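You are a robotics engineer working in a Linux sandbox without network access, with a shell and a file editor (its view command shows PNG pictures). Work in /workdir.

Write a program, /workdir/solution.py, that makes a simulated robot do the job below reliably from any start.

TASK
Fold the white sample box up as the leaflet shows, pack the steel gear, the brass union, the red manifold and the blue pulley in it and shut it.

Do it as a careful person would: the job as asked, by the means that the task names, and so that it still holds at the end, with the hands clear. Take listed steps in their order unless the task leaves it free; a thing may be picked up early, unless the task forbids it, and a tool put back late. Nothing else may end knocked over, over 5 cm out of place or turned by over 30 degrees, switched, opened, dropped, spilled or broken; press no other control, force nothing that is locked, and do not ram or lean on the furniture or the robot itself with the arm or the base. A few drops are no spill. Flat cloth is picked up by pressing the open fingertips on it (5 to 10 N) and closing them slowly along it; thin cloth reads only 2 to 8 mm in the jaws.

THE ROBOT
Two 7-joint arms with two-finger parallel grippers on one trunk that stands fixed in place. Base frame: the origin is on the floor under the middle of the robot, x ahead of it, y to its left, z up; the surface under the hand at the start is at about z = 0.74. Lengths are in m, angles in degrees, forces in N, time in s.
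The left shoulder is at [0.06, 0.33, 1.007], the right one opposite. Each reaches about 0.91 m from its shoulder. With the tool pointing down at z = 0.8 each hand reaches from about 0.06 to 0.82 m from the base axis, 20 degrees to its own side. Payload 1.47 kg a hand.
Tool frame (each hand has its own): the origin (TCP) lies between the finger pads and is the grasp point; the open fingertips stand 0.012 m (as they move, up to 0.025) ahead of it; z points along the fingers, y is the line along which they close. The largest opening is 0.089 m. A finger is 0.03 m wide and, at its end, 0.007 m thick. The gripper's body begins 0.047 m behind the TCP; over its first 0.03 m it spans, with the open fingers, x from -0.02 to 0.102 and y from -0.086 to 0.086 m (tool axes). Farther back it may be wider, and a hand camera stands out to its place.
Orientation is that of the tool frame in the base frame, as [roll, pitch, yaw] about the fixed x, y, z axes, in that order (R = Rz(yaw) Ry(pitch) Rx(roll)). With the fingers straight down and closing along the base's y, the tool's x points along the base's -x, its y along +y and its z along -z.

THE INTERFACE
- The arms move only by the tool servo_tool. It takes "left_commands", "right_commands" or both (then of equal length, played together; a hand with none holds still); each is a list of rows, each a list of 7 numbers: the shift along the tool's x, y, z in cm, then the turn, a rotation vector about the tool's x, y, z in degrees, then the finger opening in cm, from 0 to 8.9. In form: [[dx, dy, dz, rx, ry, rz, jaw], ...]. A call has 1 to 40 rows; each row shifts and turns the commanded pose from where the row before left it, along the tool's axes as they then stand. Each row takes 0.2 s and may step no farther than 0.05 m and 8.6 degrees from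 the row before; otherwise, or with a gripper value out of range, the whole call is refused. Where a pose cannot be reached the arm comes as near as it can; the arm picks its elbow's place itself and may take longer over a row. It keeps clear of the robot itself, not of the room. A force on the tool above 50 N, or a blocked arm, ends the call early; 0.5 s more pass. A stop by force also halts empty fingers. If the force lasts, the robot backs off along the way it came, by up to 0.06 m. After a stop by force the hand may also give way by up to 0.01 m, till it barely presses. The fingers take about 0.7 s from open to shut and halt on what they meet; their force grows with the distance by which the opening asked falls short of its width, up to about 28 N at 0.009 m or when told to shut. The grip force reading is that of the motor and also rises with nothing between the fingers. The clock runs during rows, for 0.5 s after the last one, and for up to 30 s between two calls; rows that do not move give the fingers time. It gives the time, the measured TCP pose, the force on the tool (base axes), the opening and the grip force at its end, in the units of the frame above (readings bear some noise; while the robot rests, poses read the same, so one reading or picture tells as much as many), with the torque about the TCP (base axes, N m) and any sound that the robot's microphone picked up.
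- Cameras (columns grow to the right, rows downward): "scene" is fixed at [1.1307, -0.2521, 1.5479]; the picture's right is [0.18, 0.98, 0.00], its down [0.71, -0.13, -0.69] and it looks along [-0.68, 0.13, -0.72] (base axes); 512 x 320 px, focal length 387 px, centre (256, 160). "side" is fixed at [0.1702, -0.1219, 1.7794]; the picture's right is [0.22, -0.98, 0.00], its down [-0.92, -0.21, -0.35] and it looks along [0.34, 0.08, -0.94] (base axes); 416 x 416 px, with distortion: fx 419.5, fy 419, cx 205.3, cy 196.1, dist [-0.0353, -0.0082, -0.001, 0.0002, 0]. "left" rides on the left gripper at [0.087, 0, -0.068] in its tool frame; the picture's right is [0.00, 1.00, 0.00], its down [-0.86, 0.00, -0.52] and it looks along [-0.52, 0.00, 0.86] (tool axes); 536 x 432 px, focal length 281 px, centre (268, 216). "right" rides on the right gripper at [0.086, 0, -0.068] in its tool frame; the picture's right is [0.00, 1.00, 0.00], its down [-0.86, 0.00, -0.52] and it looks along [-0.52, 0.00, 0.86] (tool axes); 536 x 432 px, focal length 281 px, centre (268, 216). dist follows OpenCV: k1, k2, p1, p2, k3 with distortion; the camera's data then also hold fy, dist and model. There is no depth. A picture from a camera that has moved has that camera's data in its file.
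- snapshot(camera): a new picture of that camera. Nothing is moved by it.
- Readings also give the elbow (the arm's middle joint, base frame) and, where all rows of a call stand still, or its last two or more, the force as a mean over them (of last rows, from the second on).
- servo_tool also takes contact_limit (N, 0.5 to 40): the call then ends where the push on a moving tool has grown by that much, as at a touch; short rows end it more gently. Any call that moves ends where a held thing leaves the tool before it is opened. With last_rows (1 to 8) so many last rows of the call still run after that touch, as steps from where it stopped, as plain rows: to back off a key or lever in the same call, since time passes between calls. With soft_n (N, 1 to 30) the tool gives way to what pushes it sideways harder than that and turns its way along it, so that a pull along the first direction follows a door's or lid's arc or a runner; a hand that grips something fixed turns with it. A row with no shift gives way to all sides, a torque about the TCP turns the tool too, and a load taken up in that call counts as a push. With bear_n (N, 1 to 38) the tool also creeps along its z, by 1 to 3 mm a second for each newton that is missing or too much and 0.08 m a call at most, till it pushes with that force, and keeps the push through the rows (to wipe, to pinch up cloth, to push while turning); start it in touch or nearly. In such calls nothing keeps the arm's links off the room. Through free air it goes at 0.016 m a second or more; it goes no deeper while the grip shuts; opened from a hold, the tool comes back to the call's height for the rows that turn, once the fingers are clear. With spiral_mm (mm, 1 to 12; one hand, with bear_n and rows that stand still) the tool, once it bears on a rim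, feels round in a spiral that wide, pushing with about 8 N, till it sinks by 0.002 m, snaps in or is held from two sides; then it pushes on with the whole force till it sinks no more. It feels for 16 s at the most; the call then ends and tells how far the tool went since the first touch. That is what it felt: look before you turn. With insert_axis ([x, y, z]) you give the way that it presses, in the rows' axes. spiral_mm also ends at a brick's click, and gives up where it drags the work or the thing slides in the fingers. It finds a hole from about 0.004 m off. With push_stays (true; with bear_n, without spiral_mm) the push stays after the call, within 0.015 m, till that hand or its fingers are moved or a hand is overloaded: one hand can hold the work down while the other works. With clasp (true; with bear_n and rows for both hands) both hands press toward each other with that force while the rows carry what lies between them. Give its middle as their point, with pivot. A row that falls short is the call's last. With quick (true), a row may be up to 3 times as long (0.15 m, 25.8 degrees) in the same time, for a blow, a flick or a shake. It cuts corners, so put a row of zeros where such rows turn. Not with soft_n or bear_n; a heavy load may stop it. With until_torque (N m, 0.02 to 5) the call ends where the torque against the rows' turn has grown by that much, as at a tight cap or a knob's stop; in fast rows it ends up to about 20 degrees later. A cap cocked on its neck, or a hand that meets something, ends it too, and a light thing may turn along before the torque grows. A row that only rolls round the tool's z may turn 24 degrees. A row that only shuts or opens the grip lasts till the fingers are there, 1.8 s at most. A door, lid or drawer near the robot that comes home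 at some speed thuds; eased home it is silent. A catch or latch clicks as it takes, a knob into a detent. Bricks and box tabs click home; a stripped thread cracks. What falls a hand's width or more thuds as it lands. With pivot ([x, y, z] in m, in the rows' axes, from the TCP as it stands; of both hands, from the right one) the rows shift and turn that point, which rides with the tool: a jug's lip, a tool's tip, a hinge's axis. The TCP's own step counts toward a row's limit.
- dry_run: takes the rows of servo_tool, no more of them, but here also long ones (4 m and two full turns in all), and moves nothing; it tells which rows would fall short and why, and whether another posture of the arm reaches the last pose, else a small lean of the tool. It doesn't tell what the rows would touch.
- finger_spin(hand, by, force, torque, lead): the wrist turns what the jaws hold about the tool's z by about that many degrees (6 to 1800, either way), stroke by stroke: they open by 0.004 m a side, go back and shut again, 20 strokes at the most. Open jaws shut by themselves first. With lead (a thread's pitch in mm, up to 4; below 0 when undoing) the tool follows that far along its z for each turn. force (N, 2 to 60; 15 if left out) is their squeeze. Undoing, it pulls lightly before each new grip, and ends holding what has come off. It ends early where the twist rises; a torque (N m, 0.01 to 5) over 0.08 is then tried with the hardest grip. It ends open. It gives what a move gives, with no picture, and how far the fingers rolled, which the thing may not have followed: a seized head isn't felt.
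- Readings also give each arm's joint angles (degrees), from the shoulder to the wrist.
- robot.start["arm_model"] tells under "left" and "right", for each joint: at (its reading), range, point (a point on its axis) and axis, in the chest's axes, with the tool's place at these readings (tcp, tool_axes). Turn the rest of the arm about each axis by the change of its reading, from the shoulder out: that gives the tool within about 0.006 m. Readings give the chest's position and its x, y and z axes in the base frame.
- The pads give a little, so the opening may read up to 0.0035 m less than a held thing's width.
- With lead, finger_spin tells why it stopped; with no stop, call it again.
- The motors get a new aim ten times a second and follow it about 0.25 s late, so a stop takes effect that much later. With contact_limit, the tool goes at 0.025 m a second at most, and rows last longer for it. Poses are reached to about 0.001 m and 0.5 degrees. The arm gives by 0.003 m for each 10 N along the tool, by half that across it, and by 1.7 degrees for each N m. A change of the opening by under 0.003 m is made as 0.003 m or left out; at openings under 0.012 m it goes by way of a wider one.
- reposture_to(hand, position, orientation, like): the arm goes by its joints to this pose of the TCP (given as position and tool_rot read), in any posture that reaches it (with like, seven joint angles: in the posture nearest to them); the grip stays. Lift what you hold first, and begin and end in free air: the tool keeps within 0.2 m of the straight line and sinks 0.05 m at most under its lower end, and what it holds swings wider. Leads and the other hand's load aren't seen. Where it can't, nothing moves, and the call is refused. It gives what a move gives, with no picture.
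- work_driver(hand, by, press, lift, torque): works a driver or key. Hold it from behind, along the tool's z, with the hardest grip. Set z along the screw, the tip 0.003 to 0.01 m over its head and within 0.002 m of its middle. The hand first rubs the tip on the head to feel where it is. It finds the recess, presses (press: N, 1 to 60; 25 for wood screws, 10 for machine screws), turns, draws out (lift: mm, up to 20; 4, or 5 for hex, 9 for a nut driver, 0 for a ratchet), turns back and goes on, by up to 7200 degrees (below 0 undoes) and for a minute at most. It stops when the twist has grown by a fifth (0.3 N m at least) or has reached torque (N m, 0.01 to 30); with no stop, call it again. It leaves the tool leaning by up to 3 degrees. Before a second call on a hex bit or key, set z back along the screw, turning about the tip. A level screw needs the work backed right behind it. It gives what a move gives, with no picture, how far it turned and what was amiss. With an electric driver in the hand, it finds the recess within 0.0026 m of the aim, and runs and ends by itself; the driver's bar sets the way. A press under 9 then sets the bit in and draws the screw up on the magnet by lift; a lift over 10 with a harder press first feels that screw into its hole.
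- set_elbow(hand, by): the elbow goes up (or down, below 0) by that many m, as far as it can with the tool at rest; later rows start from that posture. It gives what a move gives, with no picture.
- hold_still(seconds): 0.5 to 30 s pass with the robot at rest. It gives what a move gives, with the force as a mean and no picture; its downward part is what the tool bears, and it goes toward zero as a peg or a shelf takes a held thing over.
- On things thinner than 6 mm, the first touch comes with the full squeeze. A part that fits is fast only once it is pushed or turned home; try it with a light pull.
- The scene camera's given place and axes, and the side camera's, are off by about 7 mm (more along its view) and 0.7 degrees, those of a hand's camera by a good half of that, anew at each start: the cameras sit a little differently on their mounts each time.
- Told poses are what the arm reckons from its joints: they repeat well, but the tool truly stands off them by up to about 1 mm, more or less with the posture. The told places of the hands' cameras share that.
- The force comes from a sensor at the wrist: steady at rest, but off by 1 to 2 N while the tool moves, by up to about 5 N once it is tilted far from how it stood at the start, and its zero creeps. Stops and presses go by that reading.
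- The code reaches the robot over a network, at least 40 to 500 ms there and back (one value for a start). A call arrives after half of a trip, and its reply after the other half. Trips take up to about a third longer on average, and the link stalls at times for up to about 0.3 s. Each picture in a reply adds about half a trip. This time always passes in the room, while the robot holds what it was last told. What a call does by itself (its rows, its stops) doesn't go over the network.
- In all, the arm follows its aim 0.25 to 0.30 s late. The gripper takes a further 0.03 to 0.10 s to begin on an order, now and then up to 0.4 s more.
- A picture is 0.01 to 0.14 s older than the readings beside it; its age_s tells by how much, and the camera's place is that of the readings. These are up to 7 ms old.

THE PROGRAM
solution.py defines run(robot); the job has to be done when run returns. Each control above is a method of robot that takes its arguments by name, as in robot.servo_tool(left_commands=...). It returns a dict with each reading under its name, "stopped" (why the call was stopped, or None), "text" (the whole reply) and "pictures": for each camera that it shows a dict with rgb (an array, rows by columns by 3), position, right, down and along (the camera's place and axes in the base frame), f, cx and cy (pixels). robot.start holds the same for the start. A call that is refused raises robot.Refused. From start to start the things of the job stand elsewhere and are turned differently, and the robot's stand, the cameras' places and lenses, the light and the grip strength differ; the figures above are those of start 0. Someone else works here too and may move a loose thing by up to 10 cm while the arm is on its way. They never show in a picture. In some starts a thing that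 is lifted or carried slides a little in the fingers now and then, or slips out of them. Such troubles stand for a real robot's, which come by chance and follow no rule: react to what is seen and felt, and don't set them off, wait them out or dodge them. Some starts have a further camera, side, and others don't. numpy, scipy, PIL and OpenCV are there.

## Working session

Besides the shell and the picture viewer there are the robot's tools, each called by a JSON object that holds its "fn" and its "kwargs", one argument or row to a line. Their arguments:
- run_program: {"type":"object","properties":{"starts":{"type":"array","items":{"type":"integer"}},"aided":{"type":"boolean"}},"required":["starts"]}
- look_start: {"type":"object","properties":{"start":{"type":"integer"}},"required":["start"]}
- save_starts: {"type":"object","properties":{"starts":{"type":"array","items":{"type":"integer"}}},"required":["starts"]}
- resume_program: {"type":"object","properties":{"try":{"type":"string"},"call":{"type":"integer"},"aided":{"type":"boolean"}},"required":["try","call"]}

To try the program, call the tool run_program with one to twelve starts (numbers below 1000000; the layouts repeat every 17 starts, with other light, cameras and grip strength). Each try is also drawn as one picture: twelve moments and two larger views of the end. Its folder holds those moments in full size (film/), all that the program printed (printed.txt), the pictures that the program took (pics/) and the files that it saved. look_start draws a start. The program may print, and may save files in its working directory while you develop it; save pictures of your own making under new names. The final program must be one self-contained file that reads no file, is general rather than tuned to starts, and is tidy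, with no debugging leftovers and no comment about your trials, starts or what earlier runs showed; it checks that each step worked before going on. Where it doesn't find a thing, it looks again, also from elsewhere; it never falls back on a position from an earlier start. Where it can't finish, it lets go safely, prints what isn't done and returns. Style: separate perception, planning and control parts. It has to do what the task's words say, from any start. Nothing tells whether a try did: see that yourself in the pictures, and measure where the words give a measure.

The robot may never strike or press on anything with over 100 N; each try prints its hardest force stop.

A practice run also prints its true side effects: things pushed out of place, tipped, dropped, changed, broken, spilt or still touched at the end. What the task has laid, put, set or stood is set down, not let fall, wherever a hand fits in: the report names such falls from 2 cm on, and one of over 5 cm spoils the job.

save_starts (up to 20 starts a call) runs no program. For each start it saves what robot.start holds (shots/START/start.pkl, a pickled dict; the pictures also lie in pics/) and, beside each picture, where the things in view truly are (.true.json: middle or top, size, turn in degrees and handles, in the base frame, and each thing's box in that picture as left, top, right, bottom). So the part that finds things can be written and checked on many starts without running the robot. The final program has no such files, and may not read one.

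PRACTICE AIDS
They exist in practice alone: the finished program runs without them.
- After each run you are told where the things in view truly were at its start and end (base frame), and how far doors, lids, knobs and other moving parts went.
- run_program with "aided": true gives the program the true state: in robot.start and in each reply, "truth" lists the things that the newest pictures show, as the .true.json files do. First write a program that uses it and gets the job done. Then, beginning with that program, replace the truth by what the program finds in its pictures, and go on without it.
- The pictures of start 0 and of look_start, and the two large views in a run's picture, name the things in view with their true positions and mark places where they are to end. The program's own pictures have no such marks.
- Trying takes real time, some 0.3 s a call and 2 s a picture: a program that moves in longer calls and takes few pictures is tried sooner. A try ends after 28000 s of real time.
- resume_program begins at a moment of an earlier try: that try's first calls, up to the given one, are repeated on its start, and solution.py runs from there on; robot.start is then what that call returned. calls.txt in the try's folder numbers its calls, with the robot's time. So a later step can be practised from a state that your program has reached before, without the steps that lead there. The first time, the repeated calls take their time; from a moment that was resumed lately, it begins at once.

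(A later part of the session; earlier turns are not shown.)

```bash
cd /workdir && cat src/3_control.py
```

```text
# =============================================================================
# Control
# =============================================================================

class Slipped(Trouble):
    """What the hand carried has left the fingers."""


class Arms:
    """Moves both hands to poses in the base frame and reads what they feel."""

    MOST_GIVE = 0.031  # an arm that is held much farther from its aim counts as blocked

    def __init__(self, robot):
        self.robot, self.state = robot, robot.start
        chest = np.array(self.state['chest position'])
        self.chains = {hand: Chain(hand, self.state['arm_model'][hand], chest) for hand in HANDS}
        self.aim = {hand: self.pose(hand) for hand in HANDS}
        self.bounds = dict.fromkeys(HANDS, 0.45)
        self.pressing, self.carrying, self.clicks = set(), False, 0

    def pose(self, hand):
        R = Rotation.from_euler('xyz', self.state[f'{hand}_tool_rot'], degrees=True).as_matrix()
        return Pose(np.array(self.state[f'{hand}_position']), R, np.clip(self.state[f'{hand}_width'], 0, WIDEST))

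    def tip(self, hand, at=(0, 0, 0)):
        p, R, jaw = self.pose(hand)
        return p + R @ (at + Z * tip_depth(jaw))

    def force(self, hand):
        return np.array(self.state[f'{hand}_ft_force'])

    def joints(self, hand):
        return np.array(self.state[f'{hand}_joint angles'])

    def give(self, hand, force):
        return self.chains[hand].give(self.joints(hand)) @ force

    def note(self, reply):
        self.state = reply
        self.clicks += str(reply.get('heard', '')).count('click')

    def take_measured(self, *hands):
        """Counts further moves from where these hands are."""
        for hand in hands:
            self.aim[hand] = self.pose(hand)._replace(jaw=self.aim[hand].jaw)

    def subdivide(self, goals, step):
        """Equally long lists of poses through the goals, fine enough for one row each."""
        paths = {hand: [self.aim[hand]] for hand in goals}
        for k in range(max(len(poses) for poses in goals.values())):
            legs = {hand: (paths[hand][-1], poses[min(k, len(poses) - 1)]) for hand, poses in goals.items()}
            count = int(max(max(np.linalg.norm(b.p - a.p) / step, np.linalg.norm(turn_between(a.R, b.R)) / 8)
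                            for a, b in legs.values())) + 1
            for hand, (a, b) in legs.items():
                swing = turn_between(a.R, b.R)
                paths[hand] += [Pose(a.p + t * (b.p - a.p), a.R @ turn(swing, t), a.jaw + t * (b.jaw - a.jaw))
                                for t in np.arange(1, count + 1) / count]
        return {hand: path[1:] for hand, path in paths.items()}

    def rows(self, hand, poses):
        rows = []
        for pose in poses:
            p, R, _ = self.aim[hand]
            row = [*(100 * (pose.p - p) @ R), *turn_between(R, pose.R), 100 * np.clip(pose.jaw, 0, WIDEST)]
            rows.append([round(float(value), 5) for value in row])
            self.aim[hand] = pose
        return rows

    def move(self, goals, step=0.04, rest=0, resumes=3, **options):
        """Takes each hand through its list of poses. Tells whether a contact limit ended the move."""
        paths = {hand: path + path[-1:] * rest for hand, path in self.subdivide(goals, step).items()}
        for first in range(0, len(next(iter(paths.values()))), 40):
            commands = {f'{hand}_commands': self.rows(hand, path[first:first + 40]) for hand, path in paths.items()}
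            self.note(self.robot.servo_tool(**commands, **options))
            stop = self.state['stopped']
            if not stop:
                continue
            self.take_measured(*paths)
            if 'held thing' in stop and self.carrying:
                raise Slipped('the part slipped out of the fingers')
            if 'held thing' in stop and resumes:
                row = re.search(r'row (\d+)', stop)
                done = first + (int(row.group(1)) - 1 if row else 0)
                remaining = {hand: path[min(done, len(path) - 1):] for hand, path in paths.items()}
                return self.move(remaining, step * 1.01, 0, resumes - 1, **options)
            if 'contact_limit' in options and 'changed' in stop:
                return True
            raise Trouble(stop)
        return False

    def shift(self, hand, by, **options):
        return self.move({hand: [self.aim[hand]._replace(p=self.aim[hand].p + by)]}, **options)

    def grip(self, hand, jaw):
        self.move({hand: [self.aim[hand]._replace(jaw=jaw)]})

    def wait(self, seconds):
        self.note(self.robot.hold_still(seconds=seconds))

    def travel(self, goals, sink=0.0, rest=0, leeway=0.015):
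        """Moves through free air, first swinging an elbow aside if the way, or sinking after it, calls for that."""
        routes = {}
        for hand, poses in goals.items():
            chain, joints = self.chains[hand], self.joints(hand)
            route = routes[hand] = chain.route(self.aim[hand], chain.heading(joints), poses)
            ahead = route[1::2] + [raised(route[-1], -sink * t) for t in (0, 0.5, 1)]
            posture = chain.posture_for(joints, ahead, self.bounds[hand])
            if posture is not joints and not self.carrying:
                self.reposture(hand, posture)
        self.move(routes, step=0.02 if self.carrying else 0.04, rest=rest)
        for hand in goals:
            if np.linalg.norm(self.pose(hand).p - self.aim[hand].p) > leeway:
                self.wait(1)
                missed = np.linalg.norm(self.pose(hand).p - self.aim[hand].p)
                self.take_measured(hand)
                if missed > leeway:
                    raise Trouble(f'the {hand} hand does not get to its place')

    def reposture(self, hand, joints):
        p, R, _ = self.aim[hand]
        try:
            self.note(self.robot.reposture_to(
                hand=hand, position=p.tolist(), like=joints.tolist(),
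                orientation=Rotation.from_matrix(R).as_euler('xyz', degrees=True).tolist()))
        except self.robot.Refused:
            return
        if self.state['stopped']:
            self.take_measured(hand)
            raise Trouble(self.state['stopped'])

    def touch(self, hand, depth, limit=3):
        """Lowers the hand till it meets something. Tells whether it did."""
        return self.shift(hand, -Z * depth, contact_limit=limit)

    def bear(self, forces, rounds=2):
        """Sets the force that each of these hands feels, by way of its give."""
        for _ in range(rounds):
            shifts = {hand: limited(self.give(hand, self.force(hand) - force), 0.009) for hand, force in forces.items()}
            self.move({hand: [self.aim[hand]._replace(p=self.aim[hand].p + by)] for hand, by in shifts.items()}, rest=1)

    def hold_down(self, hand, depth, force):
        """Presses on what lies under the hand till it feels that force, and keeps pressing."""
        if not self.touch(hand, depth):
            raise Trouble(f'the {hand} hand finds nothing to hold down')
        self.pressing.add(hand)
        give = np.linalg.norm(self.give(hand, force))
        way, force = self.give(hand, force) / give, force * min(1, self.MOST_GIVE / give)
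        error = 0 * Z
        for _ in range(2):
            self.shift(hand, limited(self.give(hand, error), 0.004), step=0.004, rest=6, push_stays=True,
                       bear_n=float(force @ way), insert_axis=(-way @ self.aim[hand].R).tolist())
            error = self.force(hand) - force
            if np.linalg.norm(error) < 2:
                break

    def let_go(self, hand, height):
        """Takes a pressing hand off without dragging what is under it."""
        self.pressing.discard(hand)
        here = self.pose(hand)._replace(R=self.aim[hand].R, jaw=self.aim[hand].jaw)
        self.move({hand: [raised(here, 0.002), raised(here, height)]}, rest=2)
        self.take_measured(hand)

    def withdraw(self, ceiling):
        """Lifts both hands straight up to that height, the pressing one last."""
        for hand in sorted(HANDS, key=lambda hand: hand in self.pressing):
            height = ceiling - self.tip(hand)[2]
            if hand in self.pressing:
                self.let_go(hand, max(height, 0.02))
            elif height > 0:
                self.shift(hand, Z * height, rest=2)
                self.take_measured(hand)


def up_from(outward, angle):
    """Along a panel that is folded up by the angle, and across it toward its inner face."""
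    return outward * cos(angle) + Z * sin(angle), Z * cos(angle) - outward * sin(angle)


class Folder:
    """The two-handed moves that fold the box. Points and stances are given in the box's frame."""

    HOVER = 0.1

    def __init__(self, arms, box, table):
        self.arms, self.box, self.frame, self.table = arms, box, box.frame, table

    def poses(self, points, stance):
        return [self.frame.pose(point, stance) for point in points]

    def go(self, hand, points, stance, **options):
        return self.arms.move({hand: self.poses(points, stance)}, **options)

    def tip(self, hand, stance):
        return self.frame.local(self.arms.tip(hand, stance.at))

    def force(self, hand):
        return self.arms.force(hand) @ self.frame.R

    def shift(self, hand, by, **options):
        return self.arms.shift(hand, self.frame.R @ by, **options)

    def hover(self, **places):
        """Brings hands over their places, each by way of its own end of the box."""
        def way(hand, point, stance, aside):
            over = vec(point[0], point[1], self.HOVER + 0.02)
            return self.poses([over + Y * aside * OWN_SIDE[hand], over - Z * 0.02], stance)
        ways = {hand: way(hand, *place, 0.11) for hand, place in places.items()}
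        self.arms.travel({hand: poses[:1] for hand, poses in ways.items()})
        self.arms.travel({hand: poses[1:] for hand, poses in ways.items()}, sink=self.HOVER, rest=1)

    def part_hands(self):
        """Takes hands that are over the box apart, each toward its own end."""
        self.arms.move({hand: [aim._replace(p=aim.p + self.frame.R @ Y * 0.11 * OWN_SIDE[hand] + Z * 0.02)]
                        for hand, aim in self.arms.aim.items()})

    def hold(self, hand, point, stance, force, brace=0 * Z):
        """Holds the box down, braced sideways against the push that the other hand will give it."""
        self.go(hand, [point + Z * 0.016], stance)
        self.arms.hold_down(hand, 0.024, Z * force - self.frame.R @ brace)

    # ----- The flat blank -----

    DRAG = {'right': (vec(0, -0.03, 0), Stance(tool(-90), WIDEST)),
            'left': (vec(0, 0.24, 0), Stance(tool(90), WIDEST))}

    def drag(self, goal):
        """Slides the blank to the goal under both hands."""
        arms = self.arms
        arms.move({hand: self.poses([point + Z * 0.014], stance) for hand, (point, stance) in self.DRAG.items()})
        for hand in HANDS:
            if not arms.touch(hand, 0.022):
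                raise Trouble('the blank is not felt under the fingers')
        arms.bear(dict.fromkeys(HANDS, 9 * Z))
        goal, paths = beyond(self.frame, goal), {}
        for hand, (p, R, jaw) in arms.aim.items():
            paths[hand] = [Pose(frame.point(self.frame.local(p)), frame.R @ self.frame.R.T @ R, jaw)
                           for frame in slide_path(self.frame, goal, 6)[1:]]
        arms.move(paths, step=0.009, rest=1)
        arms.bear(dict.fromkeys(HANDS, 9 * Z), rounds=1)
        arms.move({hand: [raised(aim, 0.08)] for hand, aim in arms.aim.items()})

    # ----- Creasing one panel -----

    PRIES = ((11.5, 0), (14, -0.0007), (9, 0.0007), (12, -0.0012))  # push and change of height, try after try

    def pry(self, name, hinge, length, attempt):
        """Lifts a flat panel by pressing a pad on its cut edge and swinging that edge up."""
        crease, outward = CREASES[name], PANELS[name].outward
        hand, stance = crease.folder, pad(crease.heading, outward, 8, 0.05)
        push, leeway = self.PRIES[attempt % len(self.PRIES)]
        hinge = hinge + crease.pry_at
        outside = (hinge + outward * (length + 0.009)) * (1, 1, 0)
        self.go(hand, [outside + Z * 0.008], stance)
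        table_beyond = self.table.inside(self.frame.point(hinge + outward * length))
        if table_beyond > 0.022 and self.arms.touch(hand, 0.011, limit=2):
            hinge[2], preload = self.tip(hand, stance)[2], Z * (0.002 - leeway)
        else:
            hinge[2], preload = (0.0008 if table_beyond > -0.008 else -0.002) + leeway, 0 * Z
        self.go(hand, [outside + Z * hinge[2] - preload, hinge + outward * (length - 0.004) - preload], stance,
                step=0.004, rest=1)
        for _ in range(4):
            force = self.force(hand)
            missing = push - force @ outward
            if abs(missing) < 2:
                break
            ease = np.clip(force[2] + 0.5, -2, 5) * 0.0004 * (missing < 4)
            self.shift(hand, Z * ease - outward * np.clip(missing * 0.0007, -0.003, 0.005), step=0.004, rest=1)
        edge = self.tip(hand, stance)
        hinge = vec(*(edge - outward * length)[:2], hinge[2])
        p, R, jaw = self.arms.aim[hand]
        aimed = self.frame.local(p + R @ (stance.at + Z * tip_depth(jaw))) - hinge
        radius, aside = aimed @ outward, aimed - outward * (aimed @ outward)
        lifted = 0
        for angle in (8, 18, 32, 46, 58):
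            self.go(hand, [hinge + aside + radius * up_from(outward, angle)[0]], stance, step=0.004, rest=1)
            arm = self.tip(hand, stance) - hinge
            arm = outward * (arm @ outward) + Z * arm[2]
            load = self.force(hand) @ arm / np.linalg.norm(arm)
            if load < 3:
                break
            radius -= np.clip((push - load) * 0.0007, -0.003, 0.008)
            lifted = angle
        edge = self.tip(hand, stance)
        self.go(hand, [edge + Z * 0.012, vec(*(edge + 0.01 * outward)[:2], 0.065)], stance)
        if lifted < 32:
            raise Trouble(f'the pad slid off the edge of the {name}')

    def overfold(self, name, start, top, seconds):
        """Pushes a panel that stands at `start` over to `top` and keeps it there, so that its crease sets."""
        crease, panel = CREASES[name], PANELS[name]
        hand, outward, hinge = crease.folder, panel.outward, panel.hinge + crease.push_at
        wide = pad(crease.heading, outward, 12, 0.05)
        narrow = pad(crease.heading, outward, 12, 0.025) if top > 125 else wide

        def pushing(angle):
            along, inward = up_from(outward, angle)
            if angle < 80:
                tip = hinge + panel.length * along + 0.01 * wide.R[:, 2] - 0.003 * outward
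            else:
                tip = hinge + (panel.length - (0.007 if angle > 125 else 0.011)) * along
            return self.frame.pose(tip - CARD / 2 * inward, wide if angle < 80 else narrow)

        first = max(start - 10, 15)
        behind = pushing(first)
        behind = behind._replace(p=behind.p + self.frame.R @ outward * 0.014 - Z * 0.001)
        self.arms.move({hand: [raised(behind, 0.065 - panel.length * sin(first) + 0.01), behind]})
        angles = [*np.arange(first, top - 4, 11), top + 5 * (top > 125)]
        self.arms.move({hand: [pushing(angle) for angle in angles]}, step=0.01, rest=2)
        for _ in range(6):
            arm = self.tip(hand, narrow) - hinge
            angle = np.degrees(np.arctan2(arm[2], arm @ outward) + CARD / 2 / panel.length)
            if angle > top - 1 or np.linalg.norm(self.force(hand)) > 32:
                break
            self.shift(hand, 0.002 * up_from(outward, angle)[1], rest=3)
        if seconds:
            self.arms.wait(seconds)
        back = [pushing(angle) for angle in np.arange(top - 8, 0.55 * top - 10, -14)]
        self.arms.move({hand: back + [raised(back[-1], 0.06)]})

    def crease(self, name, top, seconds, attempt):
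        """Holds the box down and folds one panel: pried up first if it lies flat."""
        crease, panel, start = CREASES[name], PANELS[name], self.box.angles[name]
        self.hold(crease.holder, crease.hold_at, crease.hold_stance, 34, 7 * panel.outward)
        if start < 15:
            self.pry(name, panel.hinge, panel.length, attempt)
        self.overfold(name, start, top, seconds)
        self.arms.let_go(crease.holder, self.HOVER)
        self.part_hands()

    def crease_places(self, name):
        crease, panel = CREASES[name], PANELS[name]
        edge = panel.hinge + crease.pry_at + panel.outward * (panel.length + 0.009)
        return {crease.holder: (crease.hold_at, crease.hold_stance),
                crease.folder: (edge, pad(crease.heading, panel.outward, 8, 0.05))}

    # ----- The ears -----

    @staticmethod
    def behind_ear(sx, sy, angle, gap=0.0):
        """Where shut fingers touch an ear that is turned in by the angle."""
        along, outer = vec(-sx * sin(angle), sy * cos(angle), 0), vec(sx * cos(angle), sy * sin(angle), 0)
        finger = abs(outer[0]) * (0.0125 if angle < 90 else 0.011) + abs(outer[1]) * 0.015
        radius = 0.038 if 40 <= angle <= 130 else 0.044
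        return vec(sx * 0.092, sy * 0.0932, 0.016) + radius * along + (CARD / 2 + finger + gap) * outer

    def ear_places(self, sx, sy):
        sweeper, holder = ('left', 'right') if sy > 0 else ('right', 'left')
        return {holder: (vec(0, -0.04 * sy, 0), Stance(tool(-90 * sy, -90 * sy, 22), 0.05)),
                sweeper: (self.behind_ear(sx, sy, -45, 0.012), Stance(tool(90 * sy)))}

    def ease_side(self, hand, sx, sy):
        """Presses a side outward from within. The ears of one that leans in catch on the flat walls."""
        inside, outside = (vec(sx * x, sy * 0.055, 0.036) for x in (0.06, 0.092))
        stance = Stance(tool(90 * sy))
        self.arms.travel({hand: self.poses([inside + Z * 0.06], stance)}, sink=0.06)
        self.go(hand, [inside, outside, inside, inside + Z * 0.06], stance, step=0.012)

    def sweep_ears(self, sides, sy, top, attempt):
        """Sweeps the ears at one end far into the box, so that they spring back to square."""
        (holder, held), (sweeper, (_, stance)) = self.ear_places(sides[0], sy).items()
        self.hold(holder, *held, 28)
        for sx in sides:
            if attempt or self.box.angles[f'{SIDES[sx]} side'] > 95.5:
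                self.ease_side(sweeper, sx, sy)
            start = self.behind_ear(sx, sy, -48, 0.012)
            self.arms.travel({sweeper: self.poses([start + Z * 0.08], stance)}, sink=0.08)
            self.go(sweeper, [start], stance)
            if self.go(sweeper, [self.behind_ear(sx, sy, a) for a in range(-45, 46, 15)], stance, contact_limit=7):
                self.go(sweeper, [start], stance)
                raise Trouble('an ear catches on the wall')
            self.go(sweeper, [self.behind_ear(sx, sy, a) for a in (*range(60, top, 15), top)], stance, step=0.01, rest=1)
            self.go(sweeper, [self.behind_ear(sx, sy, a) for a in range(top, top - 86, -17)], stance, step=0.01)
            self.shift(sweeper, Z * 0.08)
        self.arms.let_go(holder, self.HOVER)
        self.part_hands()

    # ----- The front wall -----

    @staticmethod
    def on_inner_wall(wall, roll, radius):
        """A point on the inner wall's outer face, the front wall at `wall` and the two bent by `roll`."""
        along, inward = up_from(-Y, wall + roll)
        return PANELS['front wall'].hinge + 0.0545 * up_from(-Y, wall)[0] + radius * along - CARD / 2 * inward

    def lift_front(self):
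        """Raises the front wall and the pried-up inner wall to about half way."""
        self.go('right', [vec(0, -0.213, 0.06), vec(0, -0.213, 0.0035)], pad(0, -Y, 20, 0.05))
        poses = []
        for wall in (0, 8, 18, 30, 45, 60, 72):
            stance = pad(0, -Y, 20 - max(wall - 40, 0) / 2, 0.05)
            poses.append(self.frame.pose(self.on_inner_wall(wall, 26, 0.052) + 0.014 * stance.R[:, 2], stance))
        self.arms.move({'right': poses}, step=0.006, rest=1)
        edge = self.on_inner_wall(45, 20, 0.052)
        self.go('right', [edge + 0.012 * stance.R[:, 2], edge + vec(0, -0.005, 0.025)], stance)

    def roll_front(self):
        """Pushes the front wall upright and its inner wall over till that lies level."""
        stance = Stance(tool(0), 0.0, (0, -0.006, 0))
        self.go('right', [vec(0, -0.199, 0.11), vec(0, -0.199, 0.045)], stance)
        self.go('right', [self.on_inner_wall(a, 30, 0.052) + vec(0, -0.007, -0.021) for a in (40, 55)], stance,
                step=0.01)
        path = [(75, 35), (90, 35), (92, 45), (92, 60), (92, 75), (92, 90)]
        self.go('right', [self.on_inner_wall(*angles, 0.032) for angles in path], stance, step=0.006, rest=1)
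        self.arms.move({'right': [self.astride(-12, 0.032, -0.108)]}, step=0.003, rest=2)
        self.arms.move({'right': [self.astride(5, 0.036, -0.103)]}, step=0.004, rest=1)

    def raise_front(self, wall):
        """Pushes a front wall whose inner wall is rolled over already upright again."""
        stance, poses = pad(0, -Y, 30, 0.05), []
        for angle in np.linspace(wall - 12, 90, 8):
            along, inward = up_from(-Y, angle)
            tip = 0.054 * along + 0.012 * stance.R[:, 2] if angle < 60 else 0.042 * along
            poses.append(self.frame.pose(PANELS['front wall'].hinge + tip - CARD / 2 * inward, stance))
        self.arms.move({'right': [raised(poses[0], 0.07)] + poses}, step=0.008, rest=1)

    def astride(self, angle, radius, behind):
        """Jaws across the upright front wall: one pad at `behind`, one on the inner wall as it points down."""
        tip = vec(0, -0.0898, 0.0526) + radius * up_from(Y, -angle)[0] + CARD / 2 * up_from(Y, -angle)[1]
        jaw = tip[1] - behind
        return self.frame.pose(tip, Stance(tool(0), jaw, (0, -jaw / 2, 0)))

    def tuck_front(self):
        """Folds the inner wall down and squeezes it against the front wall."""
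        arms = self.arms
        for angle, radius in ((20, 0.036), (35, 0.04), (45, 0.045), (57, 0.046), (62, 0.051)):
            arms.move({'right': [self.astride(angle, radius, -0.0985)]}, step=0.004, rest=1)
            if np.linalg.norm(arms.force('right')) > 18:
                raise Trouble('the inner wall does not go down')
        height = 0.007
        for jaw in (0.027, 0.022, 0.017, 0.013, 0.0) + (0.022, 0.0) * 4:
            self.go('right', [vec(0, -0.0985 + max(jaw, 0.009) / 2, height)], Stance(tool(0), jaw), step=0.002,
                    rest=2 if jaw else 8)
            is_tucked = arms.pose('right').jaw < 0.012
            if is_tucked and not jaw:
                break
            height += np.clip(self.force('right')[2] + 2, -2, 6) * 0.0004
        self.go('right', [vec(0, -0.0932, height)], Stance(tool(0), 0.04), rest=2)
        self.shift('right', Z * 0.08)
        if not is_tucked:
            raise Trouble('the inner wall is not squeezed home')

    def press_tabs(self, x):
        """Presses on the top of the front wall, which sends the tabs into their slots."""
        self.go('right', [vec(x, -0.088, 0.09), vec(x, -0.088, 0.062)], Stance(tool(0)))
        if self.arms.touch('right', 0.015):
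            for force in (8, 12, 16, 22, 28):
                if self.arms.clicks < 2:
                    self.arms.bear({'right': force * Z}, rounds=1)
        self.arms.let_go('right', 0.05)

    def lock_front(self, attempt):
        crease, angles = CREASES['inner wall'], self.box.angles
        wall, roll = angles['front wall'], angles['wall top'] + angles['inner wall']
        self.hold(crease.holder, crease.hold_at, crease.hold_stance, 34, -5 * Y)
        if wall + roll < 12:
            self.pry('inner wall', vec(0, -0.151, 0), 0.052, attempt)
        if wall < 20:
            self.lift_front()
        if roll < 80:
            self.roll_front()
        else:
            self.raise_front(wall)
        self.tuck_front()
        for x in (0, 0.05, -0.05):
            self.press_tabs(x)
            if self.arms.clicks >= 2:
                break
        self.arms.let_go(crease.holder, self.HOVER)
        self.part_hands()

    # ----- The lid -----

    IN_TRAY = (vec(0, 0.02, 0), Stance(tool(0, -90, 20)))
    ON_FRONT_WALL = (vec(0, -0.093, 0.048), Stance(tool(-90, -90, 15)))
    LID_PUSHER = Stance(tool(90, 90, 25), 0.0, (-0.015, 0, 0))

    @staticmethod
    def on_lid(wall, lid, radius):
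        """A point in the lid's plane, the back wall at `wall` and the lid bent on by `lid`."""
        back = PANELS['back wall']
        return back.hinge + back.length * up_from(Y, wall)[0] + radius * up_from(Y, wall + lid)[0]

    def on_flap(self, wall, lid, flap, jaw, radius=0.021, pull=0.0):
        """The point and stance of jaws round the flap."""
        tip = self.on_lid(wall, lid, 0.184 + pull) + radius * up_from(Y, wall + lid + flap)[0]
        return tip, Stance(tool(0, -90, wall + lid + flap - 90), jaw)

    def lift_lid(self, top):
        """Creases the back wall by lifting the lid at its flap, pulled taut so that its own crease stays straight."""
        wall, lid, flap = (self.box.angles[name] for name in ('back wall', 'lid', 'flap'))

        def way(walls, lid, *grip, **pull):
            return [self.frame.pose(*self.on_flap(angle, lid, flap + 3, *grip, **pull)) for angle in walls]

        self.hold('right', *self.IN_TRAY, 32, -4 * Y)
        self.arms.move({'left': way([wall], lid, 0.03, 0.08) + way([wall], lid, 0.03)})
        self.arms.move({'left': way([wall], lid, 0.0)}, rest=3)
        if self.arms.pose('left').jaw > CARD / 3:
            self.arms.move({'left': way(np.linspace(wall + lid, top, 9), 0, 0.0, pull=0.005)}, step=0.012, rest=1)
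            wall, lid = 0.48 * top, 0
            self.arms.move({'left': way(np.linspace(top, wall, 5), lid, 0.0)}, step=0.012, rest=1)
        self.arms.move({'left': way([wall], lid, 0.04) + way([wall], lid, 0.04, 0.09)})
        self.arms.let_go('right', self.HOVER)

    def push_lid(self, path, step=0.015):
        """Pushes the lid from outside through these (back wall, lid, radius) settings."""
        points = []
        for wall, lid, radius in path:
            point = self.on_lid(wall, lid, radius) - CARD / 2 * up_from(Y, wall + lid)[1]
            points.append(point + 0.025 * self.LID_PUSHER.R[:, 2] * (wall + lid < 60))
        self.go('left', points, self.LID_PUSHER, step=step, rest=1)

    def swing_lid_up(self):
        """Raises the back wall from under the lid, the right hand holding the box."""
        self.hold('right', *self.ON_FRONT_WALL, 15)
        self.go('left', [vec(0, 0.39, 0.12), vec(0, 0.365, 0.02)], self.LID_PUSHER)
        self.push_lid([(10, 0, 0.183), (15, 4, 0.183), (20, 8, 0.183), (28, 12, 0.183), (36, 14, 0.183),
                       (44, 15, 0.18), (54, 15, 0.16), (64, 15, 0.15), (74, 15, 0.14), (84, 15, 0.135),
                       (90, 20, 0.13), (90, 32, 0.13)])
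        self.arms.let_go('right', 0.02)

    def shut_lid(self):
        """Brings the lid down, steers its flap behind the front wall and presses it home."""
        tucker = Stance(tool(-90, -90, 15), 0.0, (-0.015, 0, 0))
        self.go('right', [vec(0, -0.14, 0.087)], tucker)
        self.push_lid([(90, lid, 0.13) for lid in (40, 48, 56, 62, 66)], step=0.01)
        points = []
        for flap in range(50, 101, 10):
            along, inward = up_from(Y, 158 + flap)
            points.append(self.on_lid(90, 68, 0.183) + 0.044 * along - CARD / 2 * inward + 0.012 * tucker.R[:, 2])
        self.go('right', points + [vec(0, -0.0835, 0.066)], tucker, step=0.005, rest=1)
        self.push_lid([(90, lid, 0.13) for lid in (70, 73, 76, 79)], step=0.004)
        self.go('right', [vec(0, -0.14, 0.08)], tucker)
        for lid in (82, 84, 86, 87, 88, 89, 90, 91):
            self.push_lid([(90, lid, 0.13)], step=0.004)
            if self.force('left')[2] > 10:
                break
        self.shift('left', Z * 0.015, rest=1)
        self.shift('left', vec(0, 0.05, 0.1))
```

```bash
cd /workdir && cat src/4_job.py; cat dev.py dev_fault.py dev_resume.py tmp/r.py tools/build.sh
```

```text
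# =============================================================================
# The job
# =============================================================================

def angles_between(name, low, high):
    return [{name: angle} for angle in np.arange(low, high + 1, 3.0)]


class Eyes:
    """Takes the hand cameras to where they see, and keeps what they have seen."""

    def __init__(self, robot, arms):
        self.robot, self.arms = robot, arms
        self.lenses = {hand: Lens() for hand in HANDS}
        self.box, self.table, self.parts = None, None, {}

    def view(self, hand):
        picture = self.robot.snapshot(camera=hand)['pictures'][hand]
        view = View(picture, self.lenses[hand], self.arms.pose(hand).jaw)
        if self.table:
            view.discount_beyond(self.table)
        return view

    def views_from(self, frame, **cameras):
        """Pictures with the cameras at these (x, y, height, heading) of the frame, the fingers down."""
        goals = {}
        for hand, (*point, heading) in cameras.items():
            R = frame.R @ tool(heading)
            goal = Pose(frame.point(point) - R @ CAMERA_ON_TOOL, R, 0.0)
            aim = self.arms.aim[hand]
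            over = aim._replace(p=vec(*goal.p[:2], max(goal.p[2], aim.p[2])), jaw=0.0)
            goals[hand] = [self.arms.chains[hand].within_reach(pose) for pose in (over, goal)]
        self.arms.travel(goals, rest=3, leeway=0.1)
        self.arms.take_measured(*cameras)
        return [self.view(hand) for hand in cameras]

    def survey(self):
        """Finds the blank, the table and the parts, and how the cameras sit on the hands."""
        ground = Frame(0.52, 0, 0)
        views = self.views_from(ground, left=(0, 0.44, 0.39, 90), right=(0, -0.1, 0.39, 90))
        views += self.views_from(ground, right=(0, 0.08, 0.39, 90))
        views += self.views_from(ground, right=(0, -0.24, 0.39, -90))
        views += self.views_from(ground, left=(0, 0.14, 0.39, -90))
        box = search_box(views, Box(ground.moved(dy=0.05)), 0.22, 66, 0.01)
        box = fit_box(views, box, {}, list(self.lenses.values()))
        if agreement(views, box) < 0.7:
            raise Trouble('the flat box is not to be seen')
        self.box, self.table = box, Table(views, box)
        self.arms.bounds = {hand: abs(end) + 0.005 for hand, end in self.table.ends.items()}
        self.note_parts(views)

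    def note_parts(self, views):
        """Updates the parts that the views show, and returns their names."""
        seen = set()
        for name in KINDS:
            found = [part for view in views if (part := find_part(view, name, self.box, self.table))]
            if not found:
                continue
            seen.add(name)
            new, old = max(found, key=lambda part: part.fit), self.parts.get(name)
            is_half_hidden = (old and new.fit < old.fit - 0.15
                              and np.linalg.norm(new.frame.origin - old.frame.origin) < 0.015)
            if not is_half_hidden:
                self.parts[name] = new
        return seen

    def look_at_box(self, expected=None, unsure=(), across=0.0):
        """Measures the box anew. It should have the `expected` angles; `across` shifts the cameras sideways.

        Folds are only trusted from the planned viewpoints, so a box that has moved is looked at again.
        """
        box, found = self.box.folded(expected or {}), None
        for height, aside in ((0.31, across), (0.33, across), (0.39, 0.03 - across)):
            views = self.views_from(box.frame, left=(aside, 0.41, height, 90), right=(aside, -0.23, height, -90))
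            found = track_box(views, box, unsure) or found
            if found and (not unsure or found.frame.is_near(box.frame, 0.015, 4)):
                break
            box = box.placed((found or box).frame)
        if not found:
            raise Trouble('the box is not to be made out')
        self.box = found

    def box_is_still_there(self):
        return agreement([self.view(hand) for hand in HANDS], self.box) > 0.62

    def look_for_part(self, name):
        """Looks over the table from several places till the part is seen."""
        ground, end = Frame(0, 0, 0), self.table.ends['right']
        x, y, _ = self.box.frame.origin
        for camera in ((x, -0.12, 0.39, 90), (x + 0.14, -0.06, 0.39, 90), (x - 0.08, end + 0.2, 0.39, -90),
                       (x + 0.2, end + 0.25, 0.39, 0), (x, y - 0.1, 0.31, -90)):
            if name in self.note_parts(self.views_from(ground, right=camera)):
                return
        raise Trouble(f'the {name} is not to be seen')


class Job:
    """The steps in their order. Each is checked, and tried again where it has not worked."""

    TRIES = 5

    def __init__(self, robot):
        self.robot = robot
        self.arms = Arms(robot)
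        self.eyes = Eyes(robot, self.arms)
        self.spot = None

    def angle(self, name):
        return self.eyes.box.angles[name]

    def withdraw(self):
        self.arms.withdraw(TABLE_HEIGHT + 0.13)

    def repeat(self, goal, is_done, act, check):
        """Acts and checks till the goal is reached."""
        for attempt in range(self.TRIES):
            if is_done():
                return
            try:
                act(attempt)
            except Trouble as trouble:
                print(f'{goal}: {trouble}')
                self.withdraw()
            check()
        if not is_done():
            raise Trouble(f'{goal} did not work')

    def folder_over(self, places, at_spot=True):
        """Brings the hands over their places, which `places` tells for a folder, and sees the box still there."""
        for has_looked_again in (False, True):
            if at_spot:
                self.slide_to_spot(0.035, 10)
            folder = Folder(self.arms, self.eyes.box, self.eyes.table)
            folder.hover(**places(folder))
            if has_looked_again or self.eyes.box_is_still_there():
                return folder
            folder.part_hands()
            self.eyes.look_at_box()

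    def slide_to_spot(self, distance, angle):
        self.repeat('sliding the box', lambda: self.eyes.box.frame.is_near(self.spot, distance, angle),
                    lambda attempt: self.folder_over(lambda folder: folder.DRAG, at_spot=False).drag(self.spot),
                    self.eyes.look_at_box)

    # ----- Carrying parts -----

    def obstacles(self, name):
        others = [part for part in self.eyes.parts.values() if part.name != name]
        return others, obstacles(self.eyes.table, self.eyes.box, others)

    def lane(self, pose):
        """A pose on the way to or from a part at which the hand is clear of the leaflet and the wall."""
        x = min(pose.p[0], self.eyes.box.frame.origin[0], 0.5)
        return pose._replace(p=vec(x, max(pose.p[1], self.eyes.table.ends['right'] + 0.11), pose.p[2]))

    def plan_grasp(self, name):
        return grasps_for(self.eyes.parts[name], self.obstacles(name)[1], self.eyes.table,
                          self.arms.chains['right'])[0]

    def pick_up(self, name):
        """Takes the part in the right hand and lifts it. Returns the grasp."""
        arms, eyes = self.arms, self.eyes
        for _ in range(3):
            if name not in eyes.parts:
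                eyes.look_for_part(name)
            grasp = self.plan_grasp(name)
            over = raised(grasp.pose, HAND_HEIGHT)._replace(jaw=grasp.opening)
            arms.travel({'right': [self.lane(arms.aim['right']), self.lane(over), over]}, sink=HAND_HEIGHT, rest=3)
            arms.take_measured('right')
            if name not in eyes.note_parts([eyes.view('right')]):
                del eyes.parts[name]
                continue
            grasp = self.plan_grasp(name)
            if np.linalg.norm(grasp.pose.p[:2] - over.p[:2]) < 0.02:
                break
        else:
            raise Trouble(f'the {name} is not found under the hand')
        ready = grasp.pose._replace(jaw=grasp.opening)
        arms.travel({'right': [raised(ready, HAND_HEIGHT), raised(ready, 0.028)]})
        if arms.move({'right': [ready]}, contact_limit=5):
            raise Trouble(f'the fingers met something beside the {name}')
        arms.grip('right', 0.0)
        if arms.pose('right').jaw < 0.01:
            raise Trouble(f'the fingers missed the {name}')
        arms.carrying = True
        arms.shift('right', Z * carry_height(grasp.pose, eyes.box), step=0.02)
        return grasp

    def set_down(self, pose):
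        """Carries the part over the pose and lowers it till it stands."""
        arms = self.arms
        pose = pose._replace(jaw=0.0)
        way = carry_way(arms.aim['right'], pose, self.eyes.box)
        arms.travel({'right': [self.lane(arms.aim['right']), self.lane(way[0])] + way})
        arms.move({'right': [raised(pose, 0.025)]}, step=0.02, rest=1)
        width = arms.pose('right').jaw
        if width < 0.01:
            raise Slipped('the part slipped out of the fingers')
        arms.touch('right', 0.03)
        arms.carrying = False
        arms.grip('right', width + 0.01)
        arms.shift('right', Z * HAND_HEIGHT)

    def carry(self, name, to_box):
        """Takes the part into the box, or else to a free place. Tells whether it went into the box."""
        eyes = self.eyes
        try:
            grasp = self.pick_up(name)
            part = eyes.parts[name]
            if to_box and grasp.is_plain:
                self.set_down(packing_pose(name, grasp, eyes.box.frame))
                x, y, z = eyes.box.frame.point((*KINDS[name].place, 0))
                eyes.parts[name] = part._replace(frame=Frame(x, y, eyes.box.frame.yaw, z))
                return True
            shift = choose_parking(part, grasp, *self.obstacles(name), eyes.table, self.arms.chains['right'], self.spot)
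            self.set_down(grasp.pose._replace(p=grasp.pose.p + shift))
            eyes.parts[name] = part._replace(frame=part.frame.moved(*shift[:2]))
        except Trouble as trouble:
            print(f'{name}: {trouble}')
            self.arms.carrying = False
            self.arms.grip('right', max(self.arms.aim['right'].jaw, self.arms.pose('right').jaw + 0.01))
            self.withdraw()
            eyes.parts.pop(name, None)
            eyes.look_for_part(name)
        return False

    def park_left(self):
        pose = self.eyes.box.frame.pose((0, 0.36, 0.24), Stance(tool(90)))
        self.arms.travel({'left': [self.arms.chains['left'].within_reach(pose)]}, leeway=0.1)

    # ----- The steps -----

    def make_room(self):
        """Chooses where to fold, takes parts out of the way and slides the blank there."""
        eyes = self.eyes
        eyes.survey()
        self.park_left()
        for name in KINDS:
            if name not in eyes.parts:
                eyes.look_for_part(name)
        self.spot = spot = choose_spot(eyes.table, eyes.parts.values(), self.arms.chains, TABLE_HEIGHT)
        for name in KINDS:
            self.repeat(f'taking the {name} out of the way',
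                        lambda: not in_the_way(eyes.parts[name], spot) and not swept(eyes.parts[name], eyes.box, spot),
                        lambda attempt: self.carry(name, to_box=False), lambda: None)
        eyes.look_at_box()
        self.slide_to_spot(0.008, 3)

    def crease(self, name, least, top, seconds):
        """Folds a panel over to `top`, from where it springs back to `least` or a little more."""
        ears = [ear for ear in PANELS if PANELS[ear].parent == name and 'ear' in ear]

        def act(attempt):
            self.folder_over(lambda folder: folder.crease_places(name)).crease(name, top, seconds, attempt)

        def check():
            unsure = [angles_between(name, 0, 130)] + [angles_between(ear, -60, 30) for ear in ears]
            self.eyes.look_at_box({name: least + 6, **dict.fromkeys(ears, -35)}, unsure, -0.06 * PANELS[name].outward[0])

        self.repeat(f'folding the {name}', lambda: self.angle(name) >= least, act, check)

    def fold_sides(self):
        for which in SIDES.values():
            self.crease(f'{which} side', 86, 156, 10)

    def fold_ears(self):
        for sy, top in ((-1, 166), (1, 160)):
            ears = {sx: f'{which} {ENDS[sy]} ear' for sx, which in SIDES.items()}

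            def left_out():
                return [sx for sx, ear in ears.items() if self.angle(ear) < 50]

            def act(attempt):
                sides = left_out()
                self.folder_over(lambda folder: folder.ear_places(sides[0], sy)).sweep_ears(sides, sy, top, attempt)

            def check():
                self.eyes.look_at_box(dict.fromkeys(ears.values(), 85),
                                      [angles_between(ear, -60, 90) for ear in ears.values()])

            self.repeat(f'turning the {ENDS[sy]} ears in', lambda: not left_out(), act, check)

    def lock_front(self):
        sprung = [{'front wall': wall, 'wall top': 0.7 * roll, 'inner wall': 0.3 * roll}
                  for wall in range(0, 56, 5) for roll in range(0, 121, 10)]

        def act(attempt):
            self.folder_over(lambda folder: folder.crease_places('inner wall')).lock_front(attempt)

        def check():
            has_clicked = self.arms.clicks >= 2
            self.eyes.look_at_box(LOCKED, [] if has_clicked else [[LOCKED] + sprung])

        self.repeat('locking the front wall', lambda: self.eyes.box.is_locked(), act, check)

    def crease_lid(self):
        """The wings must stand a little past square, to slip in. The flap is left springy, as it holds the lid."""
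        for which in SIDES.values():
            self.crease(f'{which} wing', 91, 159, 10)
        self.crease('flap', 44, 108, 0)

    def lift_lid(self):
        def act(attempt):
            angles = [self.angle(name) for name in ('back wall', 'lid', 'flap')]
            folder = self.folder_over(lambda folder: {'right': folder.IN_TRAY,
                                                      'left': folder.on_flap(*angles, 0.03, 0.08)}, angles[0] < 3)
            folder.lift_lid(62 + 3 * attempt)

        def check():
            self.eyes.look_at_box({'back wall': 30}, [angles_between('back wall', 0, 54), angles_between('lid', -9, 30)])

        self.repeat('creasing the back wall', lambda: self.angle('back wall') > 18, act, check)

    def pack(self):
        self.park_left()
        for name in KINDS:
            for _ in range(2 * self.TRIES):
                if self.carry(name, to_box=True):
                    break
            else:
                raise Trouble(f'the {name} does not get into the box')
        self.eyes.look_at_box()

    def shut(self):
        shut = {'back wall': 89, 'lid': 92, 'flap': 88}
        ajar = [{'back wall': wall, 'lid': lid, 'flap': 60} for wall in range(10, 91, 5) for lid in range(0, 86, 5)]

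        def act(attempt):
            folder = self.folder_over(lambda folder: {'right': folder.ON_FRONT_WALL,
                                                      'left': (vec(0, 0.41, 0), folder.LID_PUSHER)}, at_spot=False)
            folder.swing_lid_up()
            folder.shut_lid()

        self.repeat('shutting the lid', lambda: self.angle('back wall') + self.angle('lid') > 174, act,
                    lambda: self.eyes.look_at_box(shut, [[shut] + ajar]))

    def run(self):
        steps = [('laying the blank ready', self.make_room), ('folding the sides up', self.fold_sides),
                 ('turning the ears in', self.fold_ears), ('locking the front wall', self.lock_front),
                 ('creasing the wings and the flap', self.crease_lid), ('lifting the lid', self.lift_lid),
                 ('packing the parts', self.pack), ('shutting the lid', self.shut)]
        for index, (_, step) in enumerate(steps):
            try:
                step()
            except (Trouble, self.robot.Refused) as trouble:
                print(f'Stopped: {trouble}. Not done: {", ".join(what for what, _ in steps[index:])}.')
                self.withdraw()
                return
        print('The box is folded, packed and shut.')


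def run(robot):
    Job(robot).run()


# ---------------- development harness (not part of the program) ----------------
import sys as _sys, pickle as _pickle, time as _time, traceback as _tb
_AB={'right side':'far side','left side':'near side','right lid wing':'far wing','left lid wing':'near wing','lid flap':'flap',
     'right front ear':'far front ear','left front ear':'near front ear','right back ear':'far back ear','left back ear':'near back ear'}
_short=lambda n:''.join(w[0] for w in n.split()).upper().replace('F','f',1) if n.startswith('far') else ''.join(w[0] for w in n.split()).upper()
class _Spy:
    def __init__(s,robot):
        s.r=robot; s.Refused=robot.Refused; s.start=_prepare(robot) if '_prepare' in globals() else robot.start; s.seen={}; s.fresh=set(); s.f=open('log.txt','w'); s.job=None; s.t=0; s.n=0; s.looks=[]; s.q=[]; s.take(robot.start)
    def take(s,r):
        s.fresh=set()
        for t in r.get('truth') or []:
            n=t['name'].replace('white sample box ',''); n=_AB.get(n,n); o=s.seen.get(n)
            if o and 'centre' in t and 'now' not in t and np.linalg.norm(np.subtract(o['centre'],t['centre']))>0.02 and not (s.job and s.job.arms.carrying): s.log('   MOVED',n,o['centre'],t['centre'],o.get('yaw'),t.get('yaw'))
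            s.seen[n]=t; s.fresh.add(n)
    def log(s,*a): print(*a,file=s.f); s.f.flush()
    def frame(s):
        b=s.seen.get('white sample box')
        return Frame(*b['centre'][:2],b['yaw']) if b else None
    def angles(s): return ' '.join(f"{_short(n)}{'=' if n in s.fresh else '~'}{t['now']:.0f}" for n,t in s.seen.items() if abs(t.get('now',0))>0.5)
    def __getattr__(s,name):
        def call(**k):
            r=getattr(s.r,name)(**k); s.take(r); s.n+=1
            if name=='snapshot': s.log(s.n,'snap',k['camera']); return r
            if name=='dry_run': return r
            s.t=r['time']; F=s.frame() or Frame(0,0,0); fr=_sys._getframe(1); w=[]
            while fr and len(w)<2:
                if fr.f_code.co_name not in ('move','go','shift','<lambda>','act','wrapped','push_lid'): w.append(fr.f_code.co_name)
                fr=fr.f_back
            hs=[h for h in HANDS if h+'_commands' in k or k.get('hand')==h]; txt=''
            for h in hs:
                R=Rotation.from_euler('xyz',r[h+'_tool_rot'],degrees=True).as_matrix(); tip=np.array(r[h+'_position'])+R[:,2]*tip_depth(min(max(r[h+'_width'],0),.089)); q=np.array(r[h+'_joint angles']); c=s.job.arms.chains[h]
                txt+=' |%s %s F%s w%.0f o%.0f s%.0f'%(h[0],np.round(F.local(tip)*1000,1).tolist(),np.round(np.array(r[h+'_ft_force'])@F.R,1).tolist(),r[h+'_width']*1000,1000*(s.job.arms.bounds[h]-c.outermost(q)) if h=='right' else 0,c.slack(q))
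            for h in HANDS:
                if h not in hs and h in s.job.arms.pressing and w[0] in ('pry','tuck_front','lift_lid'): txt+=' H%s'%np.round(np.array(r[h+'_ft_force'])@F.R).astype(int).tolist()
            s.q.append((s.n,w[0],{h:(r[h+'_position'],r[h+'_tool_rot'],r[h+'_width'],r[h+'_joint angles']) for h in HANDS},k))
            ex=[l for l in r['text'].split('\n') if 'short' in l or 'heard' in l]
            s.log(s.n,'%.0f'%s.t,'<'.join(w),txt.replace(', ',' '),'|',*np.round(F.origin[:2]*1000).astype(int),F.yaw,s.angles(),'STOP '+r['stopped'][:90] if r['stopped'] else '',*ex)
            return r
        return call
def _wrap(cls,name,after):
    old=getattr(cls,name)
    def wrapped(self,*a,**k):
        try: return old(self,*a,**k)
        finally: after(self,*a,**k)
    setattr(cls,name,wrapped)
_views=[]
def run(robot):
    spy=_Spy(robot); job=spy.job=Job(spy); t0=_time.time(); views=[]
    _print=print
    def say(*a): spy.log('##',*a); _print(*a)
    globals()['print']=lambda *a,**k:_print(*a,**k) if k else say(*a)
    oldview=Eyes.view
    def view(self,hand):
        v=oldview(self,hand); views.append((spy.n,hand,self.arms.pose(hand).jaw)); return v
    Eyes.view=view
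    def looked(e,*a,**k):
        if not e.box: return
        b=e.box; F=spy.frame(); d=(b.frame.origin-F.origin)[:2]*1000 if F else np.zeros(2)
        spy.log('## look %.0f %.0f %.1f err %.1f %.1f %.1f'%(*b.frame.origin[:2]*1000,b.frame.yaw,*d,b.frame.yaw-(F.yaw if F else 0)),' '.join('%s %.0f/%s%.0f'%(_short(n),v,'' if n in spy.fresh else '~',spy.seen.get(n,{}).get('now',np.nan)) for n,v in b.angles.items() if v))
        spy.looks.append(dict(n=spy.n,views=list(views),args=a,frame=(*b.frame.origin[:2],b.frame.yaw),angles=b.angles,truth=dict(spy.seen),lens={h:(l.mount,l.table_colour) for h,l in e.lenses.items()})); views.clear()
    _wrap(Eyes,'look_at_box',looked); _wrap(Eyes,'survey',looked)
    def parts(e,*a):
        spy.log('## parts',*['%s %s %.0f fit %.2f;'%(n.split()[1],np.round((p.frame.origin-spy.seen[n]['centre'])[:2]*1000,1).tolist() if n in spy.seen else p.frame.origin.round(3),0 if KINDS[n].is_round or n not in spy.seen else (p.frame.yaw-spy.seen[n]['yaw']+90)%180-90,p.fit) for n,p in e.parts.items()])
    _wrap(Eyes,'note_parts',parts)
    oldag=agreement
    def ag(v,b):
        a=oldag(v,b); spy.log('   agreement %.2f'%a); return a
    globals()['agreement']=ag
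    oldspot=choose_spot
    def spot(t,*a):
        f=oldspot(t,*a); spy.log('## spot',f.origin.round(3),f.yaw,'edge %.3f'%t.outline[:,0].min(),t.ends); return f
    globals()['choose_spot']=spot
    import os; spy.log('## cwd',os.getcwd())
    try: _dev(job) if '_dev' in globals() else job.run()
    except Exception: say(_tb.format_exc()[-900:])
    say('t %.0f calls %d real %.0f'%(spy.t,spy.n,_time.time()-t0),spy.angles())
    _pickle.dump(dict(looks=spy.looks,q=spy.q),open('dev.pkl','wb'))


def _dev(job):
    b=job.robot.seen.get('white sample box'); x,y=b['centre'][:2] if b else (0,0)
    if abs(x-.447)+abs(y)<0.004:   # layout 0: the first tuck is left unfinished
        old=Folder.tuck_front; n=[]
        def tuck(self):
            if n: return old(self)
            n.append(1)
            for angle, radius in ((20, 0.036), (35, 0.04), (45, 0.045), (57, 0.046), (62, 0.051)):
                self.arms.move({'right': [self.astride(angle, radius, -0.0985)]}, step=0.004, rest=1)
            self.go('right', [vec(0, -0.0985 + 0.01, 0.008)], Stance(tool(0), 0.02), step=0.002,rest=2)
            self.go('right', [vec(0, -0.0932, 0.008)], Stance(tool(0), 0.04), rest=2); self.shift('right', Z * 0.08)
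            raise Trouble('injected')
        Folder.tuck_front=tuck
    job.run()


def _prepare(robot):
    st=_pickle.load(open('/workdir/shots/%s/start.pkl'%_RUN.split('start')[1],'rb')); return {**st,**robot.start}
def _restore(job,k):
    """Eyes as they were after look k of the run."""
    import glob,json
    d=_pickle.load(open(f'/workdir/runs/{_RUN}/dev.pkl','rb')); e=job.eyes; L0,L=d['looks'][0],d['looks'][k]
    for h,(m,c) in L['lens'].items(): e.lenses[h].mount=m; e.lenses[h].table_colour=c
    pics=sorted((p for p in glob.glob(f'/workdir/runs/{_RUN}/pics/*.png') if '/000_' not in p),key=lambda p:int(p.split('/')[-1].split('_')[0])); V=[]
    for (n,h,jaw),p in zip(L0['views'],pics):
        c=json.load(open(p[:-4]+'.json')); c['rgb']=cv2.imread(p)[...,::-1].copy(); V.append(View(c,e.lenses[h],jaw))
    e.table=Table(V,Box(Frame(*L0['frame']))); e.box=Box(Frame(*L['frame']),L['angles']); job.spot=e.box.frame
    job.arms.bounds={h:abs(v)+0.005 for h,v in e.table.ends.items()}
    for n in KINDS:
        t=L['truth'].get(n)
        if t: e.parts[n]=Part(n,Frame(*t['centre'][:2],t['yaw']),0.5)
    if e.box.is_locked(): job.arms.clicks=2
    job.robot.seen={**L['truth'],**job.robot.seen}
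_RUN='043_start5'
def _dev(job):
    _restore(job,7); print(job.eyes.box.angles)
    job.eyes.box.angles['near side']=94   # see the catch first
    for step in (job.fold_ears,job.lock_front,job.crease_lid): step()
#!/bin/bash
# build.sh [dev]: joins the parts into solution.py
cd /workdir; cat src/[0-9]_*.py > tmp/prog.py
if [ -n "$1" ]; then cat tmp/prog.py "$@" > solution.py; else cp tmp/prog.py solution.py; fi
python3 -m pyflakes solution.py 2>/dev/null; python3 -c "import ast;ast.parse(open('/workdir/solution.py').read())"; wc -l solution.py
```

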